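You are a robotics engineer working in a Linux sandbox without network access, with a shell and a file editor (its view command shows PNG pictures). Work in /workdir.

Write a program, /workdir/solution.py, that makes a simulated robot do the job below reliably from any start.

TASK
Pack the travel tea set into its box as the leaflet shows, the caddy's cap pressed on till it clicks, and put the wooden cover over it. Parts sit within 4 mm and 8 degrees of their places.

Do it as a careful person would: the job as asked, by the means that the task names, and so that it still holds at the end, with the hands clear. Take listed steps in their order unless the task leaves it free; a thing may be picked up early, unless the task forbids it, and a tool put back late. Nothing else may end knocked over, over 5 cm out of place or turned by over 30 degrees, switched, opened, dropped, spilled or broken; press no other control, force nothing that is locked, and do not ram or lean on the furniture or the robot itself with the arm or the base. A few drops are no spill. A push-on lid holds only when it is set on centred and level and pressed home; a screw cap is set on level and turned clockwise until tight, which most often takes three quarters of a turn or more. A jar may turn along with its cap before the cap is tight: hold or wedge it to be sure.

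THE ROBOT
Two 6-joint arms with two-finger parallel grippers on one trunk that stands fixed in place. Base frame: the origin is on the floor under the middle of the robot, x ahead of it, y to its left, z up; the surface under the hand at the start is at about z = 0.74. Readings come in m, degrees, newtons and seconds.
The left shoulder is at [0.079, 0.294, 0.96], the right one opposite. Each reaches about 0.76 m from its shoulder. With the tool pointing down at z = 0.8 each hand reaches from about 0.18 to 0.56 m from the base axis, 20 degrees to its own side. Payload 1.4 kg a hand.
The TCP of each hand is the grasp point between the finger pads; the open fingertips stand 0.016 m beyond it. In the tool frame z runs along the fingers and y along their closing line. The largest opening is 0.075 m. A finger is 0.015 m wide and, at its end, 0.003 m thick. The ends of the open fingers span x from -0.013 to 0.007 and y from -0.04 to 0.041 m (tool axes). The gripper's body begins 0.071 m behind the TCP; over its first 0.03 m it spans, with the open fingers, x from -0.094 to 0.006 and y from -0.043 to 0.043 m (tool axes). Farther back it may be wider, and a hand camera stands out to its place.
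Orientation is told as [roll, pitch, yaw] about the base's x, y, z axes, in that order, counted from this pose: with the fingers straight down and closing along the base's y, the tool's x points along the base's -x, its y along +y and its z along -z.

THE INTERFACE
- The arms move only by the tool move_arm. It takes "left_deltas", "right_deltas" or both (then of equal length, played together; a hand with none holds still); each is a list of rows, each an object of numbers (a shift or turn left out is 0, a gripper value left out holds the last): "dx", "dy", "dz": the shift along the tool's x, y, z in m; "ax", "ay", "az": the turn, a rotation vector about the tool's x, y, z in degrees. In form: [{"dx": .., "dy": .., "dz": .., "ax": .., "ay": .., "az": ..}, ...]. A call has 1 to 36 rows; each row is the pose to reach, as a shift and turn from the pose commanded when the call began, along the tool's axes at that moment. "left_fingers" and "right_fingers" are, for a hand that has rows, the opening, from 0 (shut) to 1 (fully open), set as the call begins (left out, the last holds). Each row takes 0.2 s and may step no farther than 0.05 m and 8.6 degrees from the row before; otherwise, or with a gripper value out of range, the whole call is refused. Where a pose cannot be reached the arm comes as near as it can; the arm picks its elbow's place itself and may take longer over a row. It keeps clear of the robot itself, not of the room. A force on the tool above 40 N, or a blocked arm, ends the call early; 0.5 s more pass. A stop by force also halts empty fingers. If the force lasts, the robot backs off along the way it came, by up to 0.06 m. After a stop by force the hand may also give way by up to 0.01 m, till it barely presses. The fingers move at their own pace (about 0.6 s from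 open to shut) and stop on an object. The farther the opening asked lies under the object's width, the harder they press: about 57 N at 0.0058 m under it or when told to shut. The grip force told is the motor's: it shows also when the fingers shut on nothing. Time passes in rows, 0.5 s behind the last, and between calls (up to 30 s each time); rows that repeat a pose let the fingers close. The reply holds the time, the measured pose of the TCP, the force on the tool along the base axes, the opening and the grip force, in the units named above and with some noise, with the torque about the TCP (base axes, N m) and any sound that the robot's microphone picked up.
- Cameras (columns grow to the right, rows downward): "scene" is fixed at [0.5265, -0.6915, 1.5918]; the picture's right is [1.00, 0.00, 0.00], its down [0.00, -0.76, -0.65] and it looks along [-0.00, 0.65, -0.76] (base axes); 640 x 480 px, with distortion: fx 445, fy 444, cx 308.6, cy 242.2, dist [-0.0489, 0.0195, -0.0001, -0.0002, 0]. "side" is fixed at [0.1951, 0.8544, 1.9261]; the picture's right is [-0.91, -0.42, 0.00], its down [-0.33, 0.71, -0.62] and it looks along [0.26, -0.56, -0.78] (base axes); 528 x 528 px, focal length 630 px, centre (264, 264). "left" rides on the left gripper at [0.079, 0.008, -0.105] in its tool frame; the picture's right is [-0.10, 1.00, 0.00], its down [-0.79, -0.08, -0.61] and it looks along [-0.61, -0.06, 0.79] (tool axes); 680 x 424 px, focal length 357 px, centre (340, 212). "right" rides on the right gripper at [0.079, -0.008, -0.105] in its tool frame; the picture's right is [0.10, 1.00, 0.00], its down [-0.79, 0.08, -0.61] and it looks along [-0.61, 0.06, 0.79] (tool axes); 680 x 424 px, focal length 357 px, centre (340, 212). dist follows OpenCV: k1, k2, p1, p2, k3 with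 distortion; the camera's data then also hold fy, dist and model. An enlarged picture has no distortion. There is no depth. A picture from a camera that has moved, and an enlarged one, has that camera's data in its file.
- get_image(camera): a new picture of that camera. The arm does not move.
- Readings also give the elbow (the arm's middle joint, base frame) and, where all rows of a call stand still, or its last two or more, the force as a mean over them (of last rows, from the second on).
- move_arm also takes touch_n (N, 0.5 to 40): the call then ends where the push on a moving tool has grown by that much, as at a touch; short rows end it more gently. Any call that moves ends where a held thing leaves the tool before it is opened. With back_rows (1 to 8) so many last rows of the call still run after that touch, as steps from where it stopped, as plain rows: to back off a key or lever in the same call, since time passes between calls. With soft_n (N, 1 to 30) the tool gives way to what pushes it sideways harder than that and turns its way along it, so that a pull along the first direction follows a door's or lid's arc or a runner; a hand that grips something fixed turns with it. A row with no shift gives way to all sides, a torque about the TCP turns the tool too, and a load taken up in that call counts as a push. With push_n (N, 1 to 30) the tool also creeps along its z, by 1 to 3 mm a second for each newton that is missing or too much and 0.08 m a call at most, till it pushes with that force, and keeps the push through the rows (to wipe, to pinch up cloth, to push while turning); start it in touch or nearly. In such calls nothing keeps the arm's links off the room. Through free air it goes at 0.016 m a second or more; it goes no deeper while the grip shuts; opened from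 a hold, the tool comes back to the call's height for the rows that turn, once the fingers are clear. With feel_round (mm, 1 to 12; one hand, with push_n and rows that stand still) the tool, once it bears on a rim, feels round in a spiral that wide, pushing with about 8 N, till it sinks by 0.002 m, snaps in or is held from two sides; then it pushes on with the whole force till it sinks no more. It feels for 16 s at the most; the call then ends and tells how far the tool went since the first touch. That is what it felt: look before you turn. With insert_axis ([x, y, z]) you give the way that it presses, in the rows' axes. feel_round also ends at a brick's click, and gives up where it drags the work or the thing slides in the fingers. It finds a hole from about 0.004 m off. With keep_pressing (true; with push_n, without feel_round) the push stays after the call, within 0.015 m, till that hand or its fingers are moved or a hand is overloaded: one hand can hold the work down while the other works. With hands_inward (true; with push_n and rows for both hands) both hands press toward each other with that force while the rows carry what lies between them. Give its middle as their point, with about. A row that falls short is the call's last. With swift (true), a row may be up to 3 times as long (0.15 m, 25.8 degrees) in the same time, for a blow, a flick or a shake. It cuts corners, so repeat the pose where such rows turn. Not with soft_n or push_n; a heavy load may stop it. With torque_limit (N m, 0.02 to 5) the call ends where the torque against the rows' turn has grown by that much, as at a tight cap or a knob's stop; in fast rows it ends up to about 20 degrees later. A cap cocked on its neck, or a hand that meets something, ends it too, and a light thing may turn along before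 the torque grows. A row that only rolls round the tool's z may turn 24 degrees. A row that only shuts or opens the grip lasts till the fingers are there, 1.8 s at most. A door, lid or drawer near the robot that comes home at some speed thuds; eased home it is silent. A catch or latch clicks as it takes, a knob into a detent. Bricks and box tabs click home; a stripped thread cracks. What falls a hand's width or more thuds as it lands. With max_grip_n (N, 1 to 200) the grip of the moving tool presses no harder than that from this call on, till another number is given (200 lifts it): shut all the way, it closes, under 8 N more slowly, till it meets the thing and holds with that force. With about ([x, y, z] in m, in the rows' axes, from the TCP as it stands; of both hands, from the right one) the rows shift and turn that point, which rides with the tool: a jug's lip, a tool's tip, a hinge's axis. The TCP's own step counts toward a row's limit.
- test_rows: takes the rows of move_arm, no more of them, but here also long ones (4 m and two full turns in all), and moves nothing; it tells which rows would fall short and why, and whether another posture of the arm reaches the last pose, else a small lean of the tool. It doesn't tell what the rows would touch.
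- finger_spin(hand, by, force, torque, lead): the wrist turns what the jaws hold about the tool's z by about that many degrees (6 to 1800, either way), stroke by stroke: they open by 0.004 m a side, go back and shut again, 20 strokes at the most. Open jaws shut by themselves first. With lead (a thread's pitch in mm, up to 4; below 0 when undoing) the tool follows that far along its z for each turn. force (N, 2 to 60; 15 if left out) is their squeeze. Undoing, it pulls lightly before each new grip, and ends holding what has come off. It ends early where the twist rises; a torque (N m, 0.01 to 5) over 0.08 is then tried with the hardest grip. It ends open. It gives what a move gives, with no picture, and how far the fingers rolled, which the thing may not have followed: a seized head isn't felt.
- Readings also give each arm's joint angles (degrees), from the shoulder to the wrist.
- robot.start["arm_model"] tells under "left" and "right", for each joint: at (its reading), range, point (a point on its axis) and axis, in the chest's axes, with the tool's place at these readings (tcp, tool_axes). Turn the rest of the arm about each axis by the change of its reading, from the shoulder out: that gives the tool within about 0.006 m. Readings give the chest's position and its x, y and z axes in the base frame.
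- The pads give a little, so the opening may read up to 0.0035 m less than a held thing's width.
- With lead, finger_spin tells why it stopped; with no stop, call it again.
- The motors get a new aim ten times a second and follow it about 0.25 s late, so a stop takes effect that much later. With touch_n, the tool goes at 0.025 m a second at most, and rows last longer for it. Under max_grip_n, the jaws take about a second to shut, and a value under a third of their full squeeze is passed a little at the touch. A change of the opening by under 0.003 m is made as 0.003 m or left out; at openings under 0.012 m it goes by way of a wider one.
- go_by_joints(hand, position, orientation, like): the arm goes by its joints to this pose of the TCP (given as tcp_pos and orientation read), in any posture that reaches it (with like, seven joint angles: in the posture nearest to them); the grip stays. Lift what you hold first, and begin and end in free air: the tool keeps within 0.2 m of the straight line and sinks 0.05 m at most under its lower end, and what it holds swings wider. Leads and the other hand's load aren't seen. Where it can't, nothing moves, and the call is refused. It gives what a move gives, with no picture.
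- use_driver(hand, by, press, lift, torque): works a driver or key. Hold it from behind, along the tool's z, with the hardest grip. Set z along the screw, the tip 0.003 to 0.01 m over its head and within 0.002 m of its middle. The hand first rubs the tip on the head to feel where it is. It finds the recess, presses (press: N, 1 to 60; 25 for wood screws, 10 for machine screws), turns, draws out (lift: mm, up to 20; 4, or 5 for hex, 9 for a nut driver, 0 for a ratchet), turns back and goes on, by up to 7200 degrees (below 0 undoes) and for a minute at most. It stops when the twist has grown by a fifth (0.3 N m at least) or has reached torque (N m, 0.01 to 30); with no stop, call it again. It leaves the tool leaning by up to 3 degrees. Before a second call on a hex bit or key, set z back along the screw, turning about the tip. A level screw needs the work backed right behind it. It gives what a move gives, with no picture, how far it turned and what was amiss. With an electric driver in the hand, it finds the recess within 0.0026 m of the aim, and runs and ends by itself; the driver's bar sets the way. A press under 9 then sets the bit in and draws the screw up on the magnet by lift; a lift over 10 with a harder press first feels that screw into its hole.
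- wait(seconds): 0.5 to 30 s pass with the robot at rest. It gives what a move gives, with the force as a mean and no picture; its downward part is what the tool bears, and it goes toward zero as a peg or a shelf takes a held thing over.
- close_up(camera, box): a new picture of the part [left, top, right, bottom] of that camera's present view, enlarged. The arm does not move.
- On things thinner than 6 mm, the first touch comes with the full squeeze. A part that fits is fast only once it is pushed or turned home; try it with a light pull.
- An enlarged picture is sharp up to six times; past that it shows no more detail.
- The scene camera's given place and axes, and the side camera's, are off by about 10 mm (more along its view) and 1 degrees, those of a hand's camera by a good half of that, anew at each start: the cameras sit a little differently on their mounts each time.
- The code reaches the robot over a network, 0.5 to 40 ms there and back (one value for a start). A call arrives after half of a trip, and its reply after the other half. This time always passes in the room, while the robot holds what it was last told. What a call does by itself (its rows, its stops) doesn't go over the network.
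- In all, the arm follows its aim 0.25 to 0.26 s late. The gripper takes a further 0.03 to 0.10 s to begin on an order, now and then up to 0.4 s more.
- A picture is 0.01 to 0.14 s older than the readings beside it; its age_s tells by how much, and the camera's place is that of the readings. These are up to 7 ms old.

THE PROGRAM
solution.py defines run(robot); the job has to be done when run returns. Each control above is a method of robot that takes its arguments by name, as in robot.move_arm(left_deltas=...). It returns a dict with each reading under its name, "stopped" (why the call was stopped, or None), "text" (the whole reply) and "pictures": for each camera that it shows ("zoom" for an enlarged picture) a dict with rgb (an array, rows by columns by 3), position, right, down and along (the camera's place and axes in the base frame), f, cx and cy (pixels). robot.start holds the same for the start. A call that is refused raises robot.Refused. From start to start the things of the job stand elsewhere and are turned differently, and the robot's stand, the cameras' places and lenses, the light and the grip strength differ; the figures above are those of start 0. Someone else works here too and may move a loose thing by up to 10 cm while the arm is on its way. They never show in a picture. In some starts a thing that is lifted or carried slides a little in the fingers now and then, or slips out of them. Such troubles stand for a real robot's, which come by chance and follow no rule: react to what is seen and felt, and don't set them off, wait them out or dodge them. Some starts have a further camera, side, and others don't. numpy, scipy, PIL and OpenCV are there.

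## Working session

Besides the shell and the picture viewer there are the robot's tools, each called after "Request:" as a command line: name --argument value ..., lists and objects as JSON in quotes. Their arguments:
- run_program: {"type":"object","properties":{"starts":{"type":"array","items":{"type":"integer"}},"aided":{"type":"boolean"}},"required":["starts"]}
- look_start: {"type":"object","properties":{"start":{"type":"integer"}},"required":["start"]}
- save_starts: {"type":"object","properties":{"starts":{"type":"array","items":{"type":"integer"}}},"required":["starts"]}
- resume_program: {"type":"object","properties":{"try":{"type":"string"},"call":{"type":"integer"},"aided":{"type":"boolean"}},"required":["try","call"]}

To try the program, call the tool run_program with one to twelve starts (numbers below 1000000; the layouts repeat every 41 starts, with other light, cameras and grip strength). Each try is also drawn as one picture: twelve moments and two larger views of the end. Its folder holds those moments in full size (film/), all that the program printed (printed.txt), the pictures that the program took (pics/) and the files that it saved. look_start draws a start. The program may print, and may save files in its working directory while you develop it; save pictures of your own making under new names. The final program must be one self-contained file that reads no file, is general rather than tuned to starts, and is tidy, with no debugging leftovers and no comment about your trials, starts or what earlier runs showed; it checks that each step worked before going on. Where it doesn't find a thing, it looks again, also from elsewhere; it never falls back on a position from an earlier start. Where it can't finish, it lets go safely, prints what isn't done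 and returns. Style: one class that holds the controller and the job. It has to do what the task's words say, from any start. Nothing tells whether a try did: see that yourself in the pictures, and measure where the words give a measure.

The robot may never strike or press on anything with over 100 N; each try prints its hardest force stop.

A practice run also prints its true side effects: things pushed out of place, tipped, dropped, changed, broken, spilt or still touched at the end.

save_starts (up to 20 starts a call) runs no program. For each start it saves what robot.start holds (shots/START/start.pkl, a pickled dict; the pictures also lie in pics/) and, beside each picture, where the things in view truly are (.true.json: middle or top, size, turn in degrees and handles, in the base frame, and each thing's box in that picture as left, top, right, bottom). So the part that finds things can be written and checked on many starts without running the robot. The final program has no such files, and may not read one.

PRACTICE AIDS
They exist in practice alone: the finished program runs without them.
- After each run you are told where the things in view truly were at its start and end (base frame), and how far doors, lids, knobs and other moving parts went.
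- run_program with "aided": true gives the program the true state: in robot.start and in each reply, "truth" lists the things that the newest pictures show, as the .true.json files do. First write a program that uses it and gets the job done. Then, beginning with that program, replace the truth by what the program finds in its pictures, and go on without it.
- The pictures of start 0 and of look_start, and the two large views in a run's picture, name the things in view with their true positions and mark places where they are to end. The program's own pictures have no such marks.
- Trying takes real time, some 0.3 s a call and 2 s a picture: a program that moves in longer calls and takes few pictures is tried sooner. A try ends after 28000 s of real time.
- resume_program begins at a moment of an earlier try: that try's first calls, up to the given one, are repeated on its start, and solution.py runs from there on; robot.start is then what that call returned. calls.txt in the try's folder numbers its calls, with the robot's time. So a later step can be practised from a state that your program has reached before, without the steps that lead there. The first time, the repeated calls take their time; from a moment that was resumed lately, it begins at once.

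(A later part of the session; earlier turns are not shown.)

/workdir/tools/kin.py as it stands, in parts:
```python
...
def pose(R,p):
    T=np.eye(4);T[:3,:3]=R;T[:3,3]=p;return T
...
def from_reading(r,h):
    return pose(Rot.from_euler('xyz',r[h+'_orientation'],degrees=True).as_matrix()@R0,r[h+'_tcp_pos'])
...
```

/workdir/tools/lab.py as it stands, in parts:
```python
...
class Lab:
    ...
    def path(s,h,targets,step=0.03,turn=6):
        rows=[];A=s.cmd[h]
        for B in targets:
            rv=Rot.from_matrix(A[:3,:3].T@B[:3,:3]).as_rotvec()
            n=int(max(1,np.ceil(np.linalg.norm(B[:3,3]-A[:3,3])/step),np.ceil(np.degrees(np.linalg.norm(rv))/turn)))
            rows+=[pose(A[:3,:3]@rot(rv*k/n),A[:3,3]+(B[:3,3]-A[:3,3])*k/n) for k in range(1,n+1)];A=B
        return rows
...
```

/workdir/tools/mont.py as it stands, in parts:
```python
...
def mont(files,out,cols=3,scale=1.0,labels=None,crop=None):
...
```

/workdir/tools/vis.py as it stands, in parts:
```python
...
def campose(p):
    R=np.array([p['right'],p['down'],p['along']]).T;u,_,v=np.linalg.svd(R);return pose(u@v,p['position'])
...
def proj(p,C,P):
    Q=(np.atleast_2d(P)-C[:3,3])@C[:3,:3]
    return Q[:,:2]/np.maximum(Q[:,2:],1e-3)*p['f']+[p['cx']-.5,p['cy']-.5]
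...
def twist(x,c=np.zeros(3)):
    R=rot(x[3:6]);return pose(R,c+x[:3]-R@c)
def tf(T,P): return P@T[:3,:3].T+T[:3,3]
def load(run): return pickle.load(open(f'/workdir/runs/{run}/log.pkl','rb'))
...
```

```bash
cd /workdir && cat tools/boxfit.py tools/armfit2.py tools/p2.py tools/mont.py; cat shots/0/pics/000_scene.true.json | head -80
```

```text
from vis import *
g0=dict(fx=81,fy=119,zt=25,h1x=39,h1y=76,r1=27,h2x=39,h2y=-5,r2=27,h3x=39,h3y=-79,r3=24,h4x=-41,h4y=81,r4=21.5)
def boxm(g):
    g={k:v/1000 for k,v in g.items()};x,y,z=g['fx'],g['fy'],g['zt']
    c=[(x,y,z),(-x,y,z),(-x,-y,z),(x,-y,z)]
    return cat([seg(c[i],c[(i+1)%4],40) for i in range(4)]+[ring((g[f'h{i}x'],g[f'h{i}y']),g[f'r{i}'],z,40) for i in (1,2,3,4)])
def setup(e,B):
    p=e['pic'];v=dict(p=p,F=feats(undist(p)),C=np.linalg.inv(B)@campose(p),e=e); v['C0']=v['C'].copy()
    rgb=p['rgb'].astype(float); f=v['F']
    dark=((cv2.GaussianBlur(rgb,(0,0),2).max(2)<62)&(np.abs(f[...,2])<0.2)).astype(np.uint8)
    n,lab=cv2.connectedComponents(dark); m=(lab==lab[330,300])&(lab>0) if e['cam'] in('left','right') else dark*0
    v['mask']=cv2.dilate(m.astype(np.uint8),np.ones((9,9)))>0
    return v
def visible(v,uv,C,P):
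    H,W=v['F'].shape[:2];ok=(uv[:,0]>4)&(uv[:,0]<W-5)&(uv[:,1]>4)&(uv[:,1]<H-5)&((P-C[:3,3])@C[:3,2]>0.03)
    ii=np.clip(uv,0,[W-1,H-1]).astype(int);return ok&~v['mask'][ii[:,1],ii[:,0]]
def coarse(v,P,T):
    F=cv2.GaussianBlur(v['F'],(0,0),2.0);gx=cv2.Sobel(F,-1,1,0)/8;gy=cv2.Sobel(F,-1,0,1)/8
    S=np.dstack([(gx*gx).sum(2),(gx*gy).sum(2),(gy*gy).sum(2)]);S/=(S[...,0]+S[...,2]+0.015**2)[...,None]
    S=np.dstack([S[...,0]-S[...,2],2*S[...,1]]);S[v['mask']]=0
    best=[];k=356/v['p']['f']; rngr=7 if k>0.9 else 2.5; st=0.5 if k>0.9 else 0.08
    for rz in np.radians(np.arange(-6,6.1,1.5) if k>0.9 else [-1,0,1]):
      for rx in np.radians(np.arange(-rngr,rngr+.01,st)):
        Cs=[v['C0']@twist(np.array([0,0,0,rx,ry,rz])) for ry in np.radians(np.arange(-rngr,rngr+.01,st))]
        _,n=normals(v['p'],Cs[len(Cs)//2],P[::2],T[::2])
        uv=np.array([proj(v['p'],C,P[::2]) for C in Cs]).astype(np.float32)
        s=cv2.remap(S,uv[...,0],uv[...,1],cv2.INTER_LINEAR);sc=(s[...,0]*(n[:,0]**2-n[:,1]**2)+s[...,1]*2*n[:,0]*n[:,1]).sum(1)
        best.append((sc.max(),Cs[sc.argmax()]))
    v['C']=max(best,key=lambda b:b[0])[1]
def refine(v,P,T,Ls=(12,9,6,4,3,2,2)):
    for L in Ls:
        C=v['C'];uv,n=normals(v['p'],C,P,T);ok=visible(v,uv,C,P);off,m=measure(v['F'],uv,n,L)
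        ok&=m>0;tg=(uv+off[:,None]*n)[ok];n=n[ok];Q=P[ok]
        f=lambda x:np.r_[((proj(v['p'],twist(x)@C,Q)-tg)*n).sum(1),x*L]
        r=least_squares(f,np.zeros(6),loss='cauchy',f_scale=L/6,x_scale=[.01]*3+[.05]*3);v['C']=twist(r.x)@C
    v['ok']=ok;v['tg']=tg;v['n']=n;v['res']=r.fun[:-6]
    v['q']=(np.abs(v['res'])<1).sum()/visible(v,uv,C,P).sum()
if __name__=='__main__':
    V=[];g=dict(g0)
    for run in ['005_start2','005_start14']:
        D=load(run);t=[t for t in D['start']['truth'] if t['name']=='tea set box'][0]
        B=pose(rot([0,0,np.radians(t['yaw']+90)]),t['centre'][:2]+[0.74])
        for e in D['log']:
            if e['tag'] in('box','cal'):
                v=setup(e,B);v['run']=run;v['B']=B;coarse(v,*boxm(g));refine(v,*boxm(g));V.append(v);print(e['cam'],round(v['q'],2),end='; ',flush=True)
    keys=[k for k in g if k not in('fy','zt')]
    for it in range(12):
        G=[v for v in V if v['q']>0.5]
        # Schur step
        H=np.zeros((len(keys),)*2);b=np.zeros(len(keys));P,T=boxm(g);Pk=[boxm({**g,k:g[k]+0.01})[0] for k in keys]
        for v in G:
            f=lambda C,P:((proj(v['p'],C,P[v['ok']])-v['tg'])*v['n']).sum(1)
            r=f(v['C'],P);w=1/(1+(r/0.7)**2)
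            Jc=np.array([(f(twist(np.eye(6)[i]*1e-5)@v['C'],P)-r)/1e-5 for i in range(6)]).T;Jg=np.array([(f(v['C'],Q)-r)/0.01 for Q in Pk]).T
            Jg=Jg-Jc@np.linalg.solve(Jc.T@(w[:,None]*Jc),Jc.T@(w[:,None]*Jg));H+=Jg.T@(w[:,None]*Jg);b+=Jg.T@(w*r)
        for k,d in zip(keys,-np.linalg.solve(H,b)):g[k]+=d
        for v in V:refine(v,*boxm(g),Ls=(4,2.5) if v['q']>0.7 else (12,8,5,3,2))
        print(len(G),np.mean([v['q'] for v in V]),{k:round(float(x),2) for k,x in g.items()})
    from mont import mont
    ims=[draw(v['p']['rgb'],proj(v['p'],v['C'],boxm(g)[0]),s=1) for v in V]
    o=np.argsort([v['q'] for v in V]);print([round(V[i]['q'],2) for i in o])
    mont([ims[i] for i in list(o[:6])+[0,1,50,51,10,70]],'view/m.png',3)
    pickle.dump((g,[{k:v[k] for k in('C','C0','q','run','B')}|dict(cam=v['e']['cam'],read=v['e']['read'],cmd=v['e']['cmd'],pic={a:b for a,b in v['p'].items() if a!='rgb'}) for v in V]),open('boxfit.pkl','wb'))
from armfit import *
# link masses (guess) at rough centres
def torques(A,q):
    T,P,Ax,Ts=A.chain(q)
    pts=[(0.5*(P[1]+P[2]),1.2,1),(0.5*(P[2]+P[3]),1.0,2),(0.5*(P[3]+P[4]),0.45,3),(0.5*(P[4]+P[5]),0.4,4),(tf(T,np.array([-0.04,0,-0.09])),0.7,5)]
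    tau=np.zeros(6)
    for c,m,l in pts:
        for j in range(l+1): tau[j]+=np.cross(c-P[j],[0,0,-9.81*m])@Ax[j]
    return tau
def fit(s,use,verbose=False):
    run,h,A,M,qs,Cs,W=s
    keep=[i for i,v in enumerate(W) if v['q']>0.925]
    tau=np.array([torques(A,q) for q in qs]); lag=np.array([A.ik(v['cmd'][h],q)[0]-q for q,v in zip(qs,W)])
    def res(x):
        out=[]
        for i in keep:
            q=qs[i]+x[:6]
            if 'comp' in use:q=q+x[18:24]*tau[i]*0.01
            if 'lag' in use:q=q+x[24:30]*lag[i]
            if 'sgn' in use:q=q+x[30:36]*np.tanh(tau[i]/0.1)*0.01
            if 'gain' in use:q=q+x[36:42]*(qs[i]-qs.mean(0))*0.1
            C=twist(x[12:18],W[0]['B'][:3,3])@A.fk(q)@twist(x[6:12])@M
            E=Cs[i]@np.linalg.inv(C); tcp=tf(C@np.linalg.inv(M),np.zeros(3))
            out.append(np.r_[(tf(E,tcp)-tcp)*1000,np.degrees(Rot.from_matrix(E[:3,:3]).as_rotvec())*2.5])
        return np.array(out)
    sig=np.r_[[0.05]*6,[0.01]*3,[0.05]*3,[0.0005,0.0005,0.003,1e-4,1e-4,0.005],[2]*6,[1]*6,[1]*6,[1]*6]
    r=least_squares(lambda x:np.r_[res(x).ravel(),0.4*x/sig],np.zeros(42),x_scale=sig,loss='soft_l1');x=r.x;e=res(x)
    print(run,h,use,'rms mm',np.round(np.sqrt((e[:,:3]**2).mean(0)),2),'deg',np.round(np.sqrt((e[:,3:]**2).mean(0))/2.5,2))
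    if verbose:print('   off',np.round(np.degrees(x[:6]),2),'tool',np.round(x[6:9]*1000,1),np.round(np.degrees(x[9:12]),2),'box',np.round(x[12:15]*1000,1),'\n   comp',np.round(x[18:24],2),'lag',np.round(x[24:30],2),'sgn',np.round(x[30:36],2),'gain',np.round(x[36:42],2))
    return e
if __name__=='__main__':
  for s in sets:
    fit(s,[],True);fit(s,['comp'],True);fit(s,['lag']);fit(s,['comp','lag'],True);e=fit(s,['comp','lag','sgn','gain'],True)
  print(np.array([torques(s[2],q) for q in s[4]]))
def look(L,h,P,d,elev,az,size=None,tag=''):
    T=aim([0,0,0],52-elev,az); al=T[:3,:3]@np.array([-0.5,0,0.866]); cam=np.array(P)-d*al
    T[:3,3]=cam-T[:3,:3]@np.array([0.079,0,-0.105])
    q,e=L.arm[h].ik(T)
    print(tag,np.round(T[:3,3],3),np.round(cam,3),round(e,4),np.round(np.degrees(q)))
    if e>1e-3:return
    up=lambda T:pose(T[:3,:3],[T[0,3],T[1,3],max(T[2,3],0.9)])
    L.move(h,up(L.cmd[h]),up(T),T); p=L.shot(h,tag=tag)
    if size:
        w=356*size/d/2; L.shot(h,[340-w*1.6,max(0,155-w),340+w*1.6,155+w],tag)
def run(robot):
    L=Lab(robot); g=lambda n,i=0:np.array(L.truth[n][i]['centre']); box=g('tea set box')
    L.move('left',aim([0.3,0.4,0.95],20,0)); L.move('right',aim([0.3,-0.4,0.95],20,0))
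    rec=[]
    for h,sg in (('left',1),('right',-1)):
        for a in (0,-sg*40): look(L,h,box,0.3,45,a,None,'cal')
    L.move('left',aim([0.3,0.4,0.95],20,0)); L.move('right',aim([0.3,-0.4,0.95],20,0))
    cups=sorted([np.array(t['centre']) for t in L.truth['green china cup']],key=lambda c:c[0])
    for h,n,P,az in [('left','cup',cups[0],0),('left','lid',g('green bowl lid'),28),('left','jug',g('brown sharing jug'),0),('right','caddy',g('red tea caddy'),0),('right','cap',g('gold caddy cap'),0),('right','bowl',g('green brewing bowl'),0),('right','tongs',g('bamboo cup tongs'),0)]:
        look(L,h,P,0.24,17,az,0.16 if n=='tongs' else 0.11,n)
        look(L,h,P,0.22,60,az,0.16 if n=='tongs' else 0.11,n)
    L.move('left',aim([0.3,0.4,0.95],20,0))
    c=g('wooden box cover')
    look(L,'right',c+[0,0,0.045],0.3,10,15,0.12,'handle')
    look(L,'right',c+[0,0,0.045],0.3,35,35,0.12,'handle')
    look(L,'right',box+[-0.04,-0.03,0.01],0.22,70,0,0.14,'cradle')
    # the two grippers look at each other
    L.move('right',aim([0.38,-0.12,0.93],45,70))
    for az in (0,-90):
        L.move('left',aim([0.38,0.12,0.92],0,az)); L.shot('right',tag='grip')
    L.move('right',aim([0.3,-0.4,0.95],20,0))
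    A=L.arm['left'];T=aim([0.52,0.0,0.86],35,-35);L.move('left',aim([0.45,0.0,0.9],35,-35),T);q0,_=A.ik(T)
    seq=[0.3*k for k in range(1,9)]+[2.4-0.2*k for k in range(1,19)]+[-1.2+0.2*k for k in range(1,15)]+[0,1.6,-1,0.5,-1.5,0,1,2]
    for s in seq:
        q=q0+np.radians(s)*np.array([1,1,1,-1,1,1]); r=L.move('left',A.fk(q))
        rec.append((q,r['left_joint angles'],r['left_tcp_pos'],r['left_orientation'],r['left_force']))
    pickle.dump(rec,open('rec.pkl','wb'))
    L.save()
import sys, numpy as np
from PIL import Image, ImageDraw
def mont(files,out,cols=3,scale=1.0,labels=None,crop=None):
    ims=[Image.open(f).convert('RGB') if isinstance(f,str) else Image.fromarray(f) for f in files]
    if crop: ims=[i.crop(crop) for i in ims]
    w=int(max(i.width for i in ims)*scale);h=int(max(i.height for i in ims)*scale)
    rows=(len(ims)+cols-1)//cols
    M=Image.new('RGB',(w*cols,h*rows))
    for k,i in enumerate(ims):
        i=i.resize((int(i.width*scale),int(i.height*scale)),Image.LANCZOS)
        ImageDraw.Draw(i).text((3,3),labels[k] if labels else (files[k][-30:] if isinstance(files[k],str) else str(k)),fill=(255,255,0))
        M.paste(i,(w*(k%cols),h*(k//cols)))
    M.save(out)
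if __name__=='__main__':
    mont(sys.argv[4:],sys.argv[1],int(sys.argv[2]),float(sys.argv[3]))
{"time_s": 0.0, "things": [{"name": "tea set box", "centre": [0.509, -0.011, 0.756], "size": [0.258, 0.18, 0.033], "yaw": -88.0, "tilt": 0, "foot_top_z": [0.74, 0.773], "box": [273, 208, 353, 296]}, {"name": "green brewing bowl", "centre": [0.556, -0.405, 0.769], "size": [0.064, 0.064, 0.05], "yaw": 0.0, "tilt": 0, "foot_top_z": [0.744, 0.794], "box": [315, 387, 351, 425]}, {"name": "green bowl lid", "centre": [0.552, 0.3, 0.758], "size": [0.066, 0.066, 0.028], "yaw": 7.0, "tilt": 0, "foot_top_z": [0.744, 0.772], "box": [318, 157, 341, 173]}, {"name": "brown sharing jug", "centre": [0.537, 0.391, 0.775], "size": [0.064, 0.056, 0.062], "yaw": -83.0, "tilt": 0, "foot_top_z": [0.744, 0.806], "box": [315, 123, 335, 152]}, {"name": "green china cup", "centre": [0.559, 0.209, 0.76], "size": [0.05, 0.05, 0.032], "yaw": 7.0, "tilt": 0, "foot_top_z": [0.744, 0.776], "box": [323, 175, 342, 192]}, {"name": "green china cup", "centre": [0.448, 0.379, 0.76], "size": [0.05, 0.05, 0.032], "yaw": 7.0, "tilt": 0, "foot_top_z": [0.744, 0.776], "box": [286, 136, 303, 152]}, {"name": "green china cup", "centre": [0.457, 0.289, 0.76], "size": [0.05, 0.05, 0.032], "yaw": 7.0, "tilt": 0, "foot_top_z": [0.744, 0.776], "box": [287, 155, 305, 172]}, {"name": "green china cup", "centre": [0.469, 0.2, 0.76], "size": [0.05, 0.05, 0.032], "yaw": 7.0, "tilt": 0, "foot_top_z": [0.744, 0.776], "box": [290, 176, 309, 193]}, {"name": "red tea caddy", "centre": [0.55, -0.223, 0.774], "size": [0.046, 0.046, 0.06], "yaw": 0.0, "tilt": 0, "foot_top_z": [0.744, 0.804], "box": [319, 305, 341, 337]}, {"name": "bamboo cup tongs", "centre": [0.465, -0.315, 0.752], "size": [0.14, 0.017, 0.016], "yaw": -86.0, "tilt": 0, "foot_top_z":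 [0.744, 0.76], "box": [283, 333, 292, 401]}, {"name": "wooden box cover", "centre": [0.757, -0.048, 0.801], "size": [0.258, 0.18, 0.121], "yaw": -93.0, "tilt": 0, "foot_top_z": [0.74, 0.861], "handles": [[0.757, -0.048, 0.853]], "box": [377, 199, 472, 314]}, {"name": "gold caddy cap", "centre": [0.552, -0.31, 0.752], "size": [0.046, 0.046, 0.016], "yaw": 0.0, "tilt": 0, "foot_top_z": [0.744, 0.76], "box": [319, 352, 342, 377]}, {"name": "cream tea tray", "centre": [0.516, 0.296, 0.747], "size": [0.29, 0.22, 0.014], "yaw": -83.0, "tilt": 0, "foot_top_z": [0.74, 0.754], "box": [278, 133, 363, 206]}, {"name": "cream tea tray", "centre": [0.52, -0.315, 0.747], "size": [0.29, 0.22, 0.014], "yaw": -90.0, "tilt": 0, "foot_top_z": [0.74, 0.754], "box": [252, 303, 375, 445]}, {"name": "striped towel", "centre": [0.534, -0.581, 0.755], "corners": [[0.414, -0.473, 0.753], [0.416, -0.686, 0.741], [0.668, -0.673, 0.744], [0.645, -0.493, 0.742]], "top_z": 0.786, "own_corners": [[0.664, -0.546, 0.741], [0.413, -0.479, 0.741], [0.416, -0.686, 0.741], [0.668, -0.673, 0.744]], "lies_open": 0.34, "box": [246, 447, 396, 495]}]}
```

```bash
cd /workdir && python3 tools/mont.py view/m.png 2 1.0 shots/0/pics/000_scene.png shots/0/pics/000_side.png shots/0/pics/000_left.png shots/0/pics/000_right.png && cat > /tmp/a.py <<'E'
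import sys; sys.path.insert(0,'/workdir/tools')
from vis import *
from mont import mont
D=load('006_start12')
L=D['log']
print([(i,e['cam'],e['tag'],e['zoom']) for i,e in enumerate(L)])
mont([e['pic']['rgb'] for e in L if e['zoom']][:18],'view/m2.png',3,0.8,[e['tag'] for e in L if e['zoom']])
E
python3 /tmp/a.py
```

```text
[(0, 'left', 'cal', False), (1, 'left', 'cal', False), (2, 'right', 'cal', False), (3, 'right', 'cal', False), (4, 'left', 'cup', False), (5, 'left', 'cup', True), (6, 'left', 'cup', False), (7, 'left', 'cup', True), (8, 'left', 'lid', False), (9, 'left', 'lid', True), (10, 'left', 'jug', False), (11, 'left', 'jug', True), (12, 'right', 'caddy', False), (13, 'right', 'caddy', True), (14, 'right', 'cap', False), (15, 'right', 'cap', True), (16, 'right', 'bowl', False), (17, 'right', 'bowl', True), (18, 'right', 'tongs', False), (19, 'right', 'tongs', True), (20, 'right', 'tongs', False), (21, 'right', 'tongs', True), (22, 'right', 'handle', False), (23, 'right', 'handle', True), (24, 'right', 'grip', False), (25, 'right', 'grip', False)]
```

View /workdir/view/m.png

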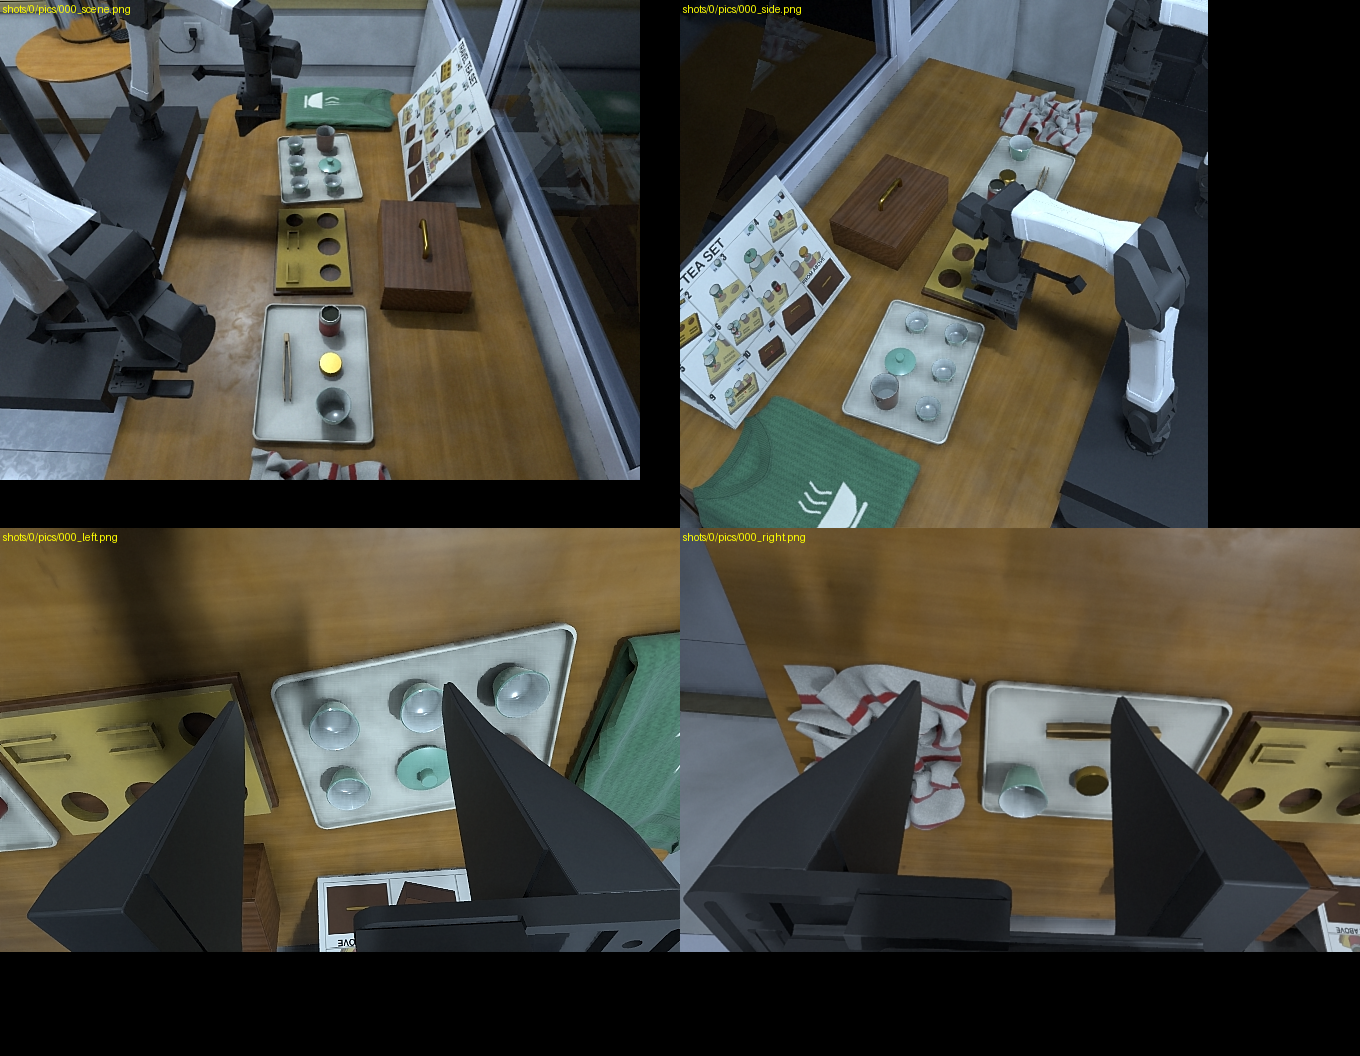

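View /workdir/view/m2.png

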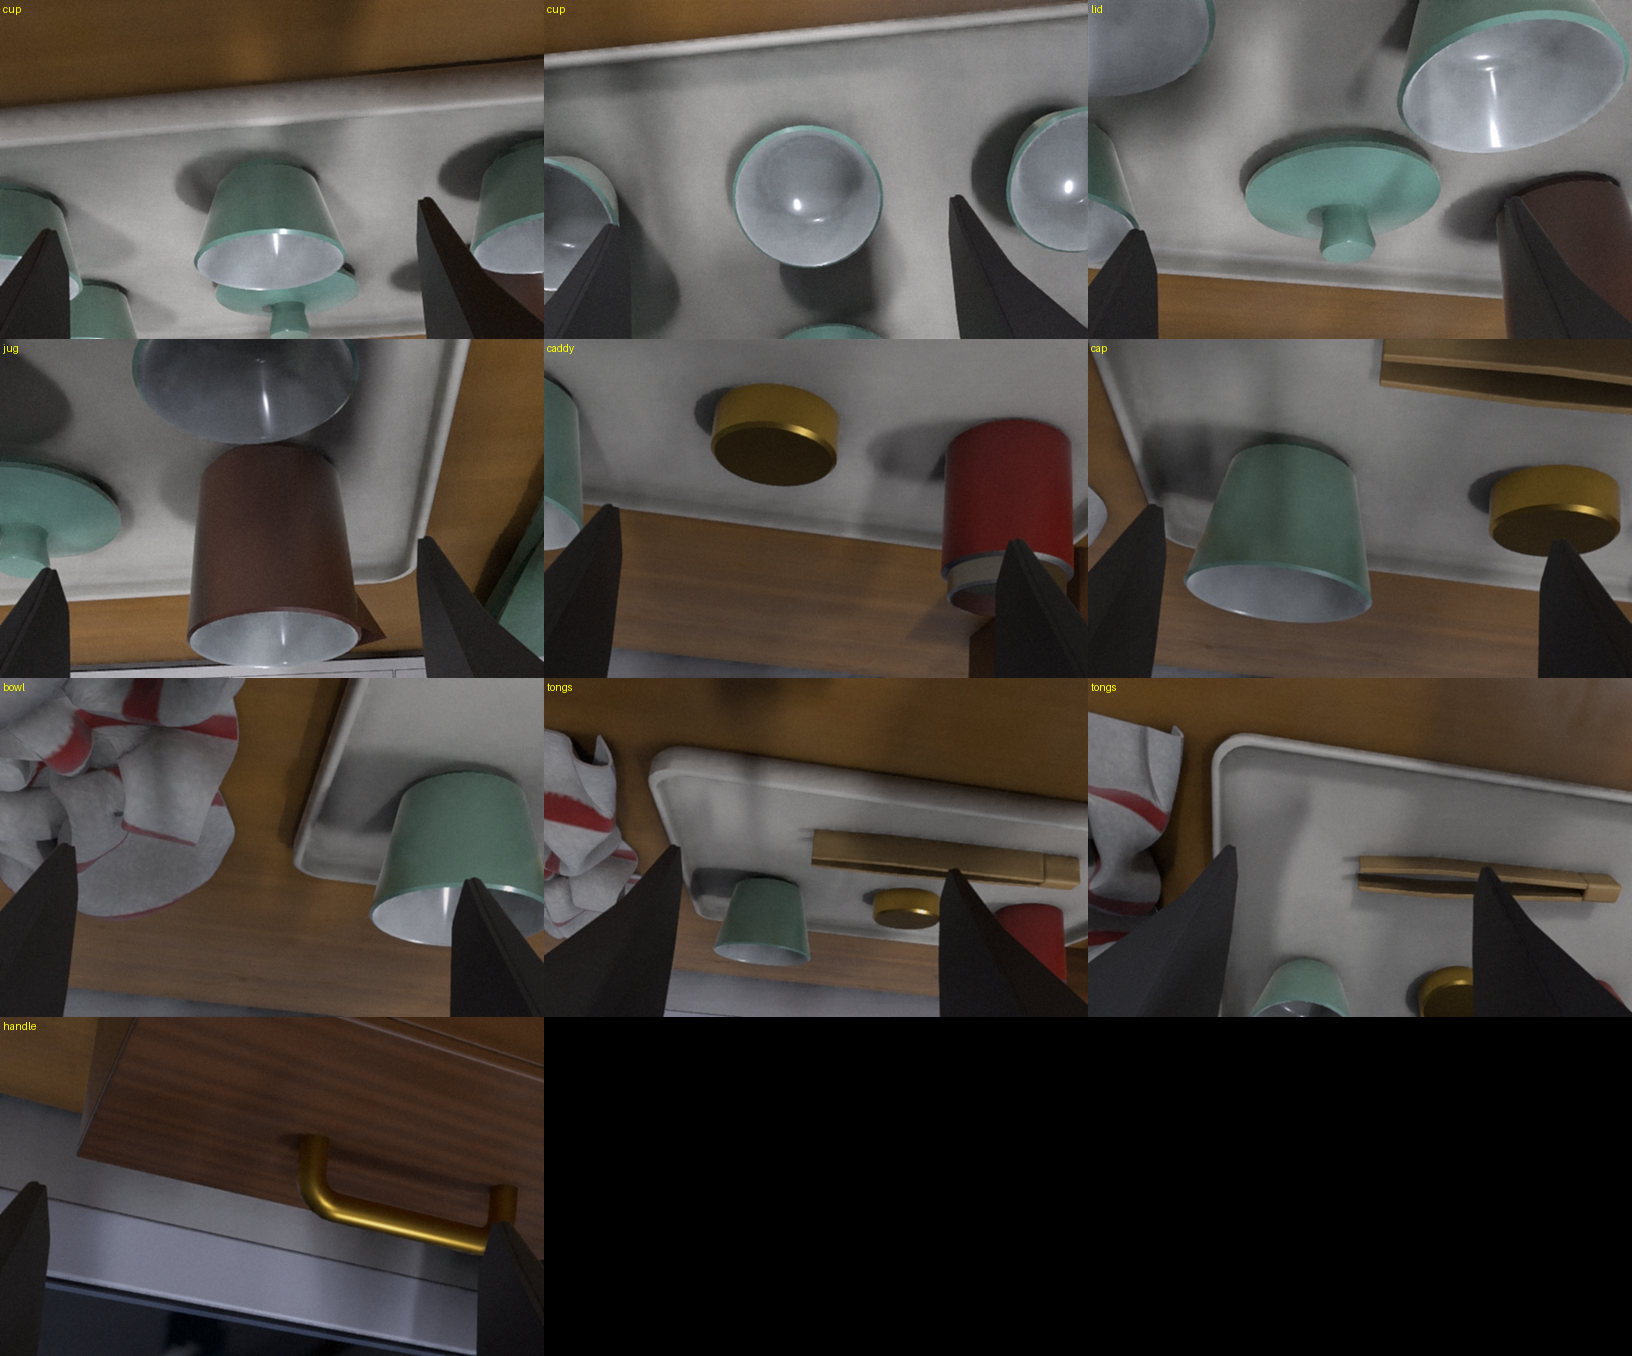

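```bash
cd /workdir && ls runs/003_start3/pics runs/004_start3/pics | head -60; cat > /tmp/a.py <<'E'
import sys; sys.path.insert(0,'/workdir/tools')
from vis import *
from mont import mont
import glob
D=load('006_start12');D2=load('006_start23')
ims=[e['pic']['rgb'] for e in D['log']+D2['log'] if e['tag']=='grip']
g=lambda a:(255*(a/255.)**0.55).astype(np.uint8)
mont([g(i) for i in ims],'view/m2.png',2,1.3)
E
python3 /tmp/a.py
```

```text
runs/003_start3/pics:
000_left.json
000_left.png
000_right.json
000_right.png
000_scene.json
000_scene.png
000_side.json
000_side.png
001_zoom.json
001_zoom.png
002_zoom.json
002_zoom.png
003_zoom.json
003_zoom.png
004_zoom.json
004_zoom.png
005_zoom.json
005_zoom.png
006_zoom.json
006_zoom.png

runs/004_start3/pics:
000_left.json
000_left.png
000_right.json
000_right.png
000_scene.json
000_scene.png
000_side.json
000_side.png
003_left.json
003_left.png
007_left.json
007_left.png
010_zoom.json
010_zoom.png
012_left.json
012_left.png
013_scene.json
013_scene.png
```

View /workdir/view/m2.png

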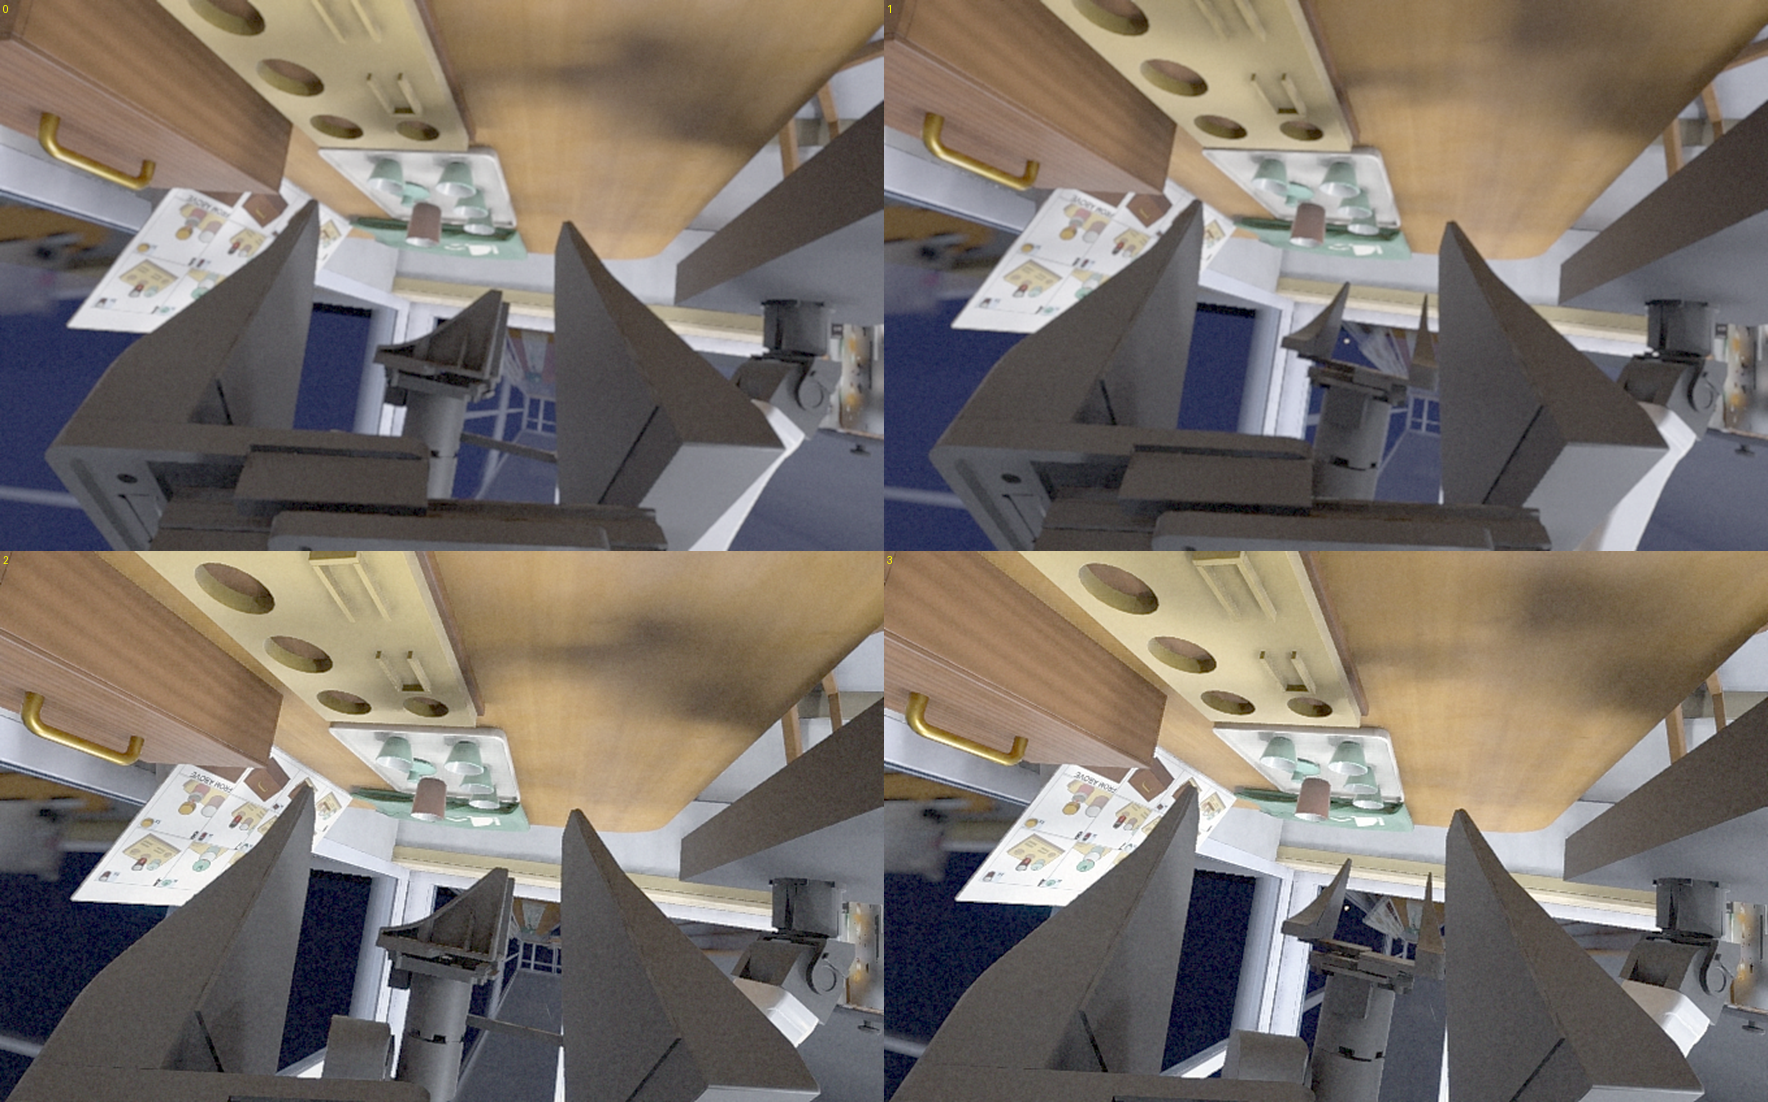

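```bash
cd /workdir && cat runs/004_start3/calls.txt | cut -c1-200; cat > /tmp/a.py <<'E'
import sys; sys.path.insert(0,'/workdir/tools')
from vis import *
from mont import mont
ims=[np.array(Image.open(f'runs/004_start3/pics/{n}.png').convert('RGB')) for n in ('003_left','007_left','012_left','010_zoom')]
g=lambda a:(255*(a/255.)**0.5).astype(np.uint8)
def grid(im,s=1.45):
    im=cv2.resize(g(im),None,fx=s,fy=s,interpolation=cv2.INTER_CUBIC)
    for u in range(0,680,50):
        cv2.line(im,(int((u+.5)*s),0),(int((u+.5)*s),8),(255,0,0));cv2.putText(im,str(u),(int(u*s),20),0,0.35,(255,0,0))
        for v in range(0,424,50): cv2.circle(im,(int((u+.5)*s),int((v+.5)*s)),1,(255,0,0),-1)
    for v in range(0,424,50): cv2.putText(im,str(v),(3,int(v*s)),0,0.35,(255,0,0))
    return im
mont([grid(i) for i in ims],'view/m2.png',2,1)
import pickle
for k in range(0,40,5):
    s=pickle.load(open(f'shots/{k}/start.pkl','rb'))
    for h in ('left','right'):
        M=np.linalg.inv(from_reading(s,h))@campose(s['pictures'][h]);print(k,h,M[:3,3],M[:3,2],M[:3,0],s['pictures'][h]['f'],s['pictures'][h]['cx'],s['pictures'][h]['cy'],s[h+'_width'],s['pictures'][h].get('dist'))
E
python3 /tmp/a.py
```

```text
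1 1.0 s move_arm
2 1.9 s move_arm
3 1.9 s get_image
4 3.0 s wait
5 3.0 s test_rows
6 3.9 s go_by_joints
7 3.9 s get_image
8 5.7 s move_arm
9 5.7 s close_up
10 7.2 s move_arm
11 7.2 s get_image
12 7.3 s get_image
0 left [ 0.0796  0.0079 -0.1054] [-0.6095 -0.0597  0.7905] [-0.098   0.9952 -0.0004] 356.6 340.0 212.0 0.0752 None
0 right [ 0.0788 -0.0078 -0.105 ] [-0.6098  0.0602  0.7903] [ 0.0975  0.9952 -0.0006] 356.6 340.0 212.0 0.0752 None
5 left [ 0.0787  0.0078 -0.1056] [-0.6098 -0.0592  0.7903] [-0.0967  0.9953 -0.    ] 356.6 340.0 212.0 0.075 None
5 right [ 0.0794 -0.0077 -0.1049] [-0.6091  0.0586  0.7909] [0.0974 0.9952 0.0013] 356.6 340.0 212.0 0.075 None
10 left [ 0.0796  0.0075 -0.1056] [-0.6104 -0.06    0.7898] [-0.0975  0.9952  0.0002] 356.6 340.0 212.0 0.0751 None
10 right [ 0.0787 -0.0077 -0.105 ] [-0.6101  0.0601  0.79  ] [0.0989 0.9951 0.0006] 356.6 340.0 212.0 0.0751 None
15 left [ 0.0788  0.0079 -0.1056] [-0.6091 -0.0587  0.7909] [-0.0969  0.9953 -0.0008] 356.6 340.0 212.0 0.0751 None
15 right [ 0.0793 -0.008  -0.105 ] [-0.6096  0.0604  0.7904] [ 0.0984  0.9952 -0.0001] 356.6 340.0 212.0 0.0751 None
20 left [ 0.0788  0.0074 -0.1052] [-0.6104 -0.058   0.79  ] [-0.0959  0.9954 -0.001 ] 356.6 340.0 212.0 0.075 None
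20 right [ 0.0796 -0.0074 -0.1049] [-0.611   0.0618  0.7892] [ 0.0995  0.995  -0.0009] 356.6 340.0 212.0 0.075 None
25 left [ 0.0792  0.0079 -0.1055] [-0.6091 -0.0586  0.7909] [-0.0969  0.9953 -0.0009] 356.6 340.0 212.0 0.0749 None
25 right [ 0.079  -0.0081 -0.105 ] [-0.6096  0.0596  0.7905] [ 0.097   0.9953 -0.0002] 356.6 340.0 212.0 0.0749 None
30 left [ 0.079   0.0078 -0.1058] [-0.609  -0.0606  0.7908] [-0.0978  0.9952  0.001 ] 356.6 340.0 212.0 0.0751 None
30 right [ 0.08   -0.0083 -0.105 ] [-0.6095  0.0587  0.7906] [0.0969 0.9953 0.0007] 356.6 340.0 212.0 0.0751 None
35 left [ 0.0793  0.0082 -0.1055] [-0.6083 -0.0596  0.7914] [-0.0983  0.9952 -0.0005] 356.6 340.0 212.0 0.075 None
35 right [ 0.0789 -0.0084 -0.105 ] [-0.6086  0.0591  0.7913] [0.0969 0.9953 0.0002] 356.6 340.0 212.0 0.075 None
```

View /workdir/view/m2.png

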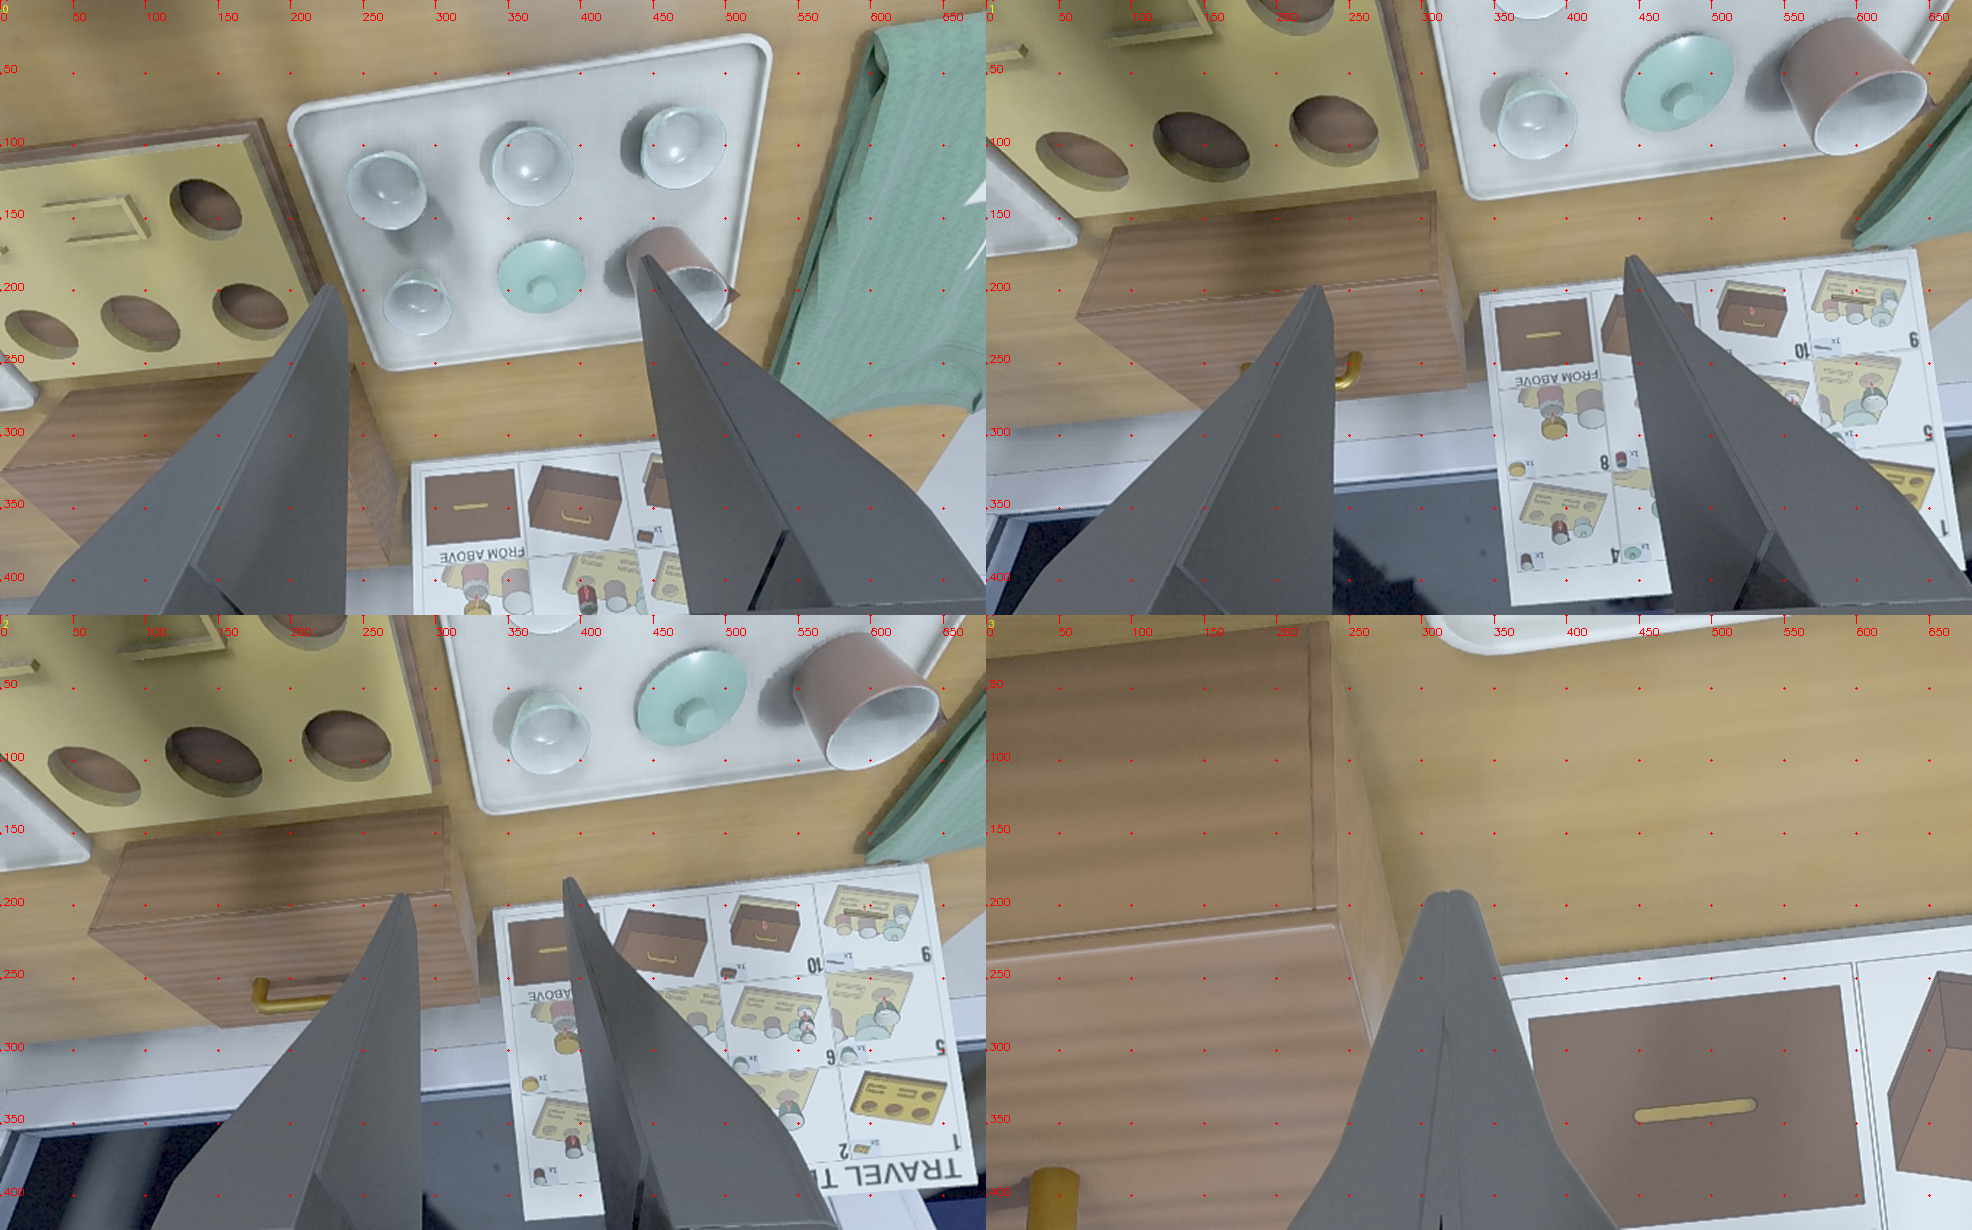

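```bash
cd /workdir && cat > tools/finger.py <<'E'
from vis import *
from mont import mont
def nominal(h):
    sg=1 if h=='left' else -1
    al=np.array([-0.6097,-0.0596*sg,0.7904]);rt=np.array([-0.0976*sg,0.9952,0]);al/=np.linalg.norm(al);rt-=al*(al@rt);rt/=np.linalg.norm(rt)
    return pose(np.c_[rt,np.cross(al,rt),al],[0.0793,0.0079*sg,-0.1053])
p0=dict(f=356.6,cx=340,cy=212)
def place(V,w,sg): return np.c_[V[:,0],sg*(w/2+V[:,1]),V[:,2]]
if __name__=='__main__':
    s=1.45
    obs=[] # vertex, width, side, uv
    def add(w,ox,oy,L,R):
        for sg,pts in((-1,L),(1,R)):
            for k,(u,v) in pts.items(): obs.append((k,w,sg,((u-ox)/s-.5,(v-oy)/s-.5)))
    add(.075,0,0,{0:(333,286),1:(323,287),2:(272,358),3:(52,578),4:(347,316),5:(191,566)},{0:(643,256),1:(652,256),2:(712,327),3:(915,490),5:(786,529)})
    add(.0375,0,615,{0:(407,894),1:(398,895),2:(360,962),3:(174,1180),4:(417,921),5:(316,1170)},{0:(565,878),1:(574,878),2:(620,944),3:(787,1110),5:(642,1150)})
    M=nominal('left')
    def f(x):
        V=x[6:].reshape(-1,3);C=M@twist(x[:6])
        return np.r_[np.concatenate([proj(p0,C,place(V[k:k+1],w,sg))[0]-uv for k,w,sg,uv in obs]),x[:3]/.005,x[3:6]/.01,V[0,1]*5000,V[4,1]*2000]
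    r=least_squares(f,np.r_[np.zeros(6),np.tile([0,0.003,0],6)],x_scale=.01)
    print(r.x[:6]);print(r.x[6:].reshape(-1,3)*1000);print(r.fun.round(1))
    print(tf(M@twist(r.x[:6]),np.zeros(3)))
E
cd tools && python3 finger.py
```

```text
[ 0.0013 -0.0001 -0.0001  0.0019  0.0062  0.0233]
[[  8.8174   0.5622   1.2309]
 [  3.8332   5.4473   8.5307]
 [  1.552   12.0776 -16.4382]
 [ 13.343   21.9988 -68.5695]
 [ -2.592   -0.1848   4.4926]
 [  9.9317   3.9499 -68.8518]]
[-2.7  1.1  0.2  1.1  0.6  2.5  2.8 -9.2  0.3 -1.  -0.9  1.9 -5.6 -0.4 -4.  -0.8 -5.7 -5.1 12.4  4.3 -1.2 -3.9 -3.   0.6 -4.2  1.  -5.9  4.8  6.9 -7.1 -0.6  1.   1.3
  2.8 -5.   0.4 -0.1 -0.4 -0.5 -0.8 -2.2  8.9  0.9 -0.6  0.3 -0.  -0.   0.2  0.6  2.3  2.8 -0.4]
[ 0.0793  0.0092 -0.1053]
```

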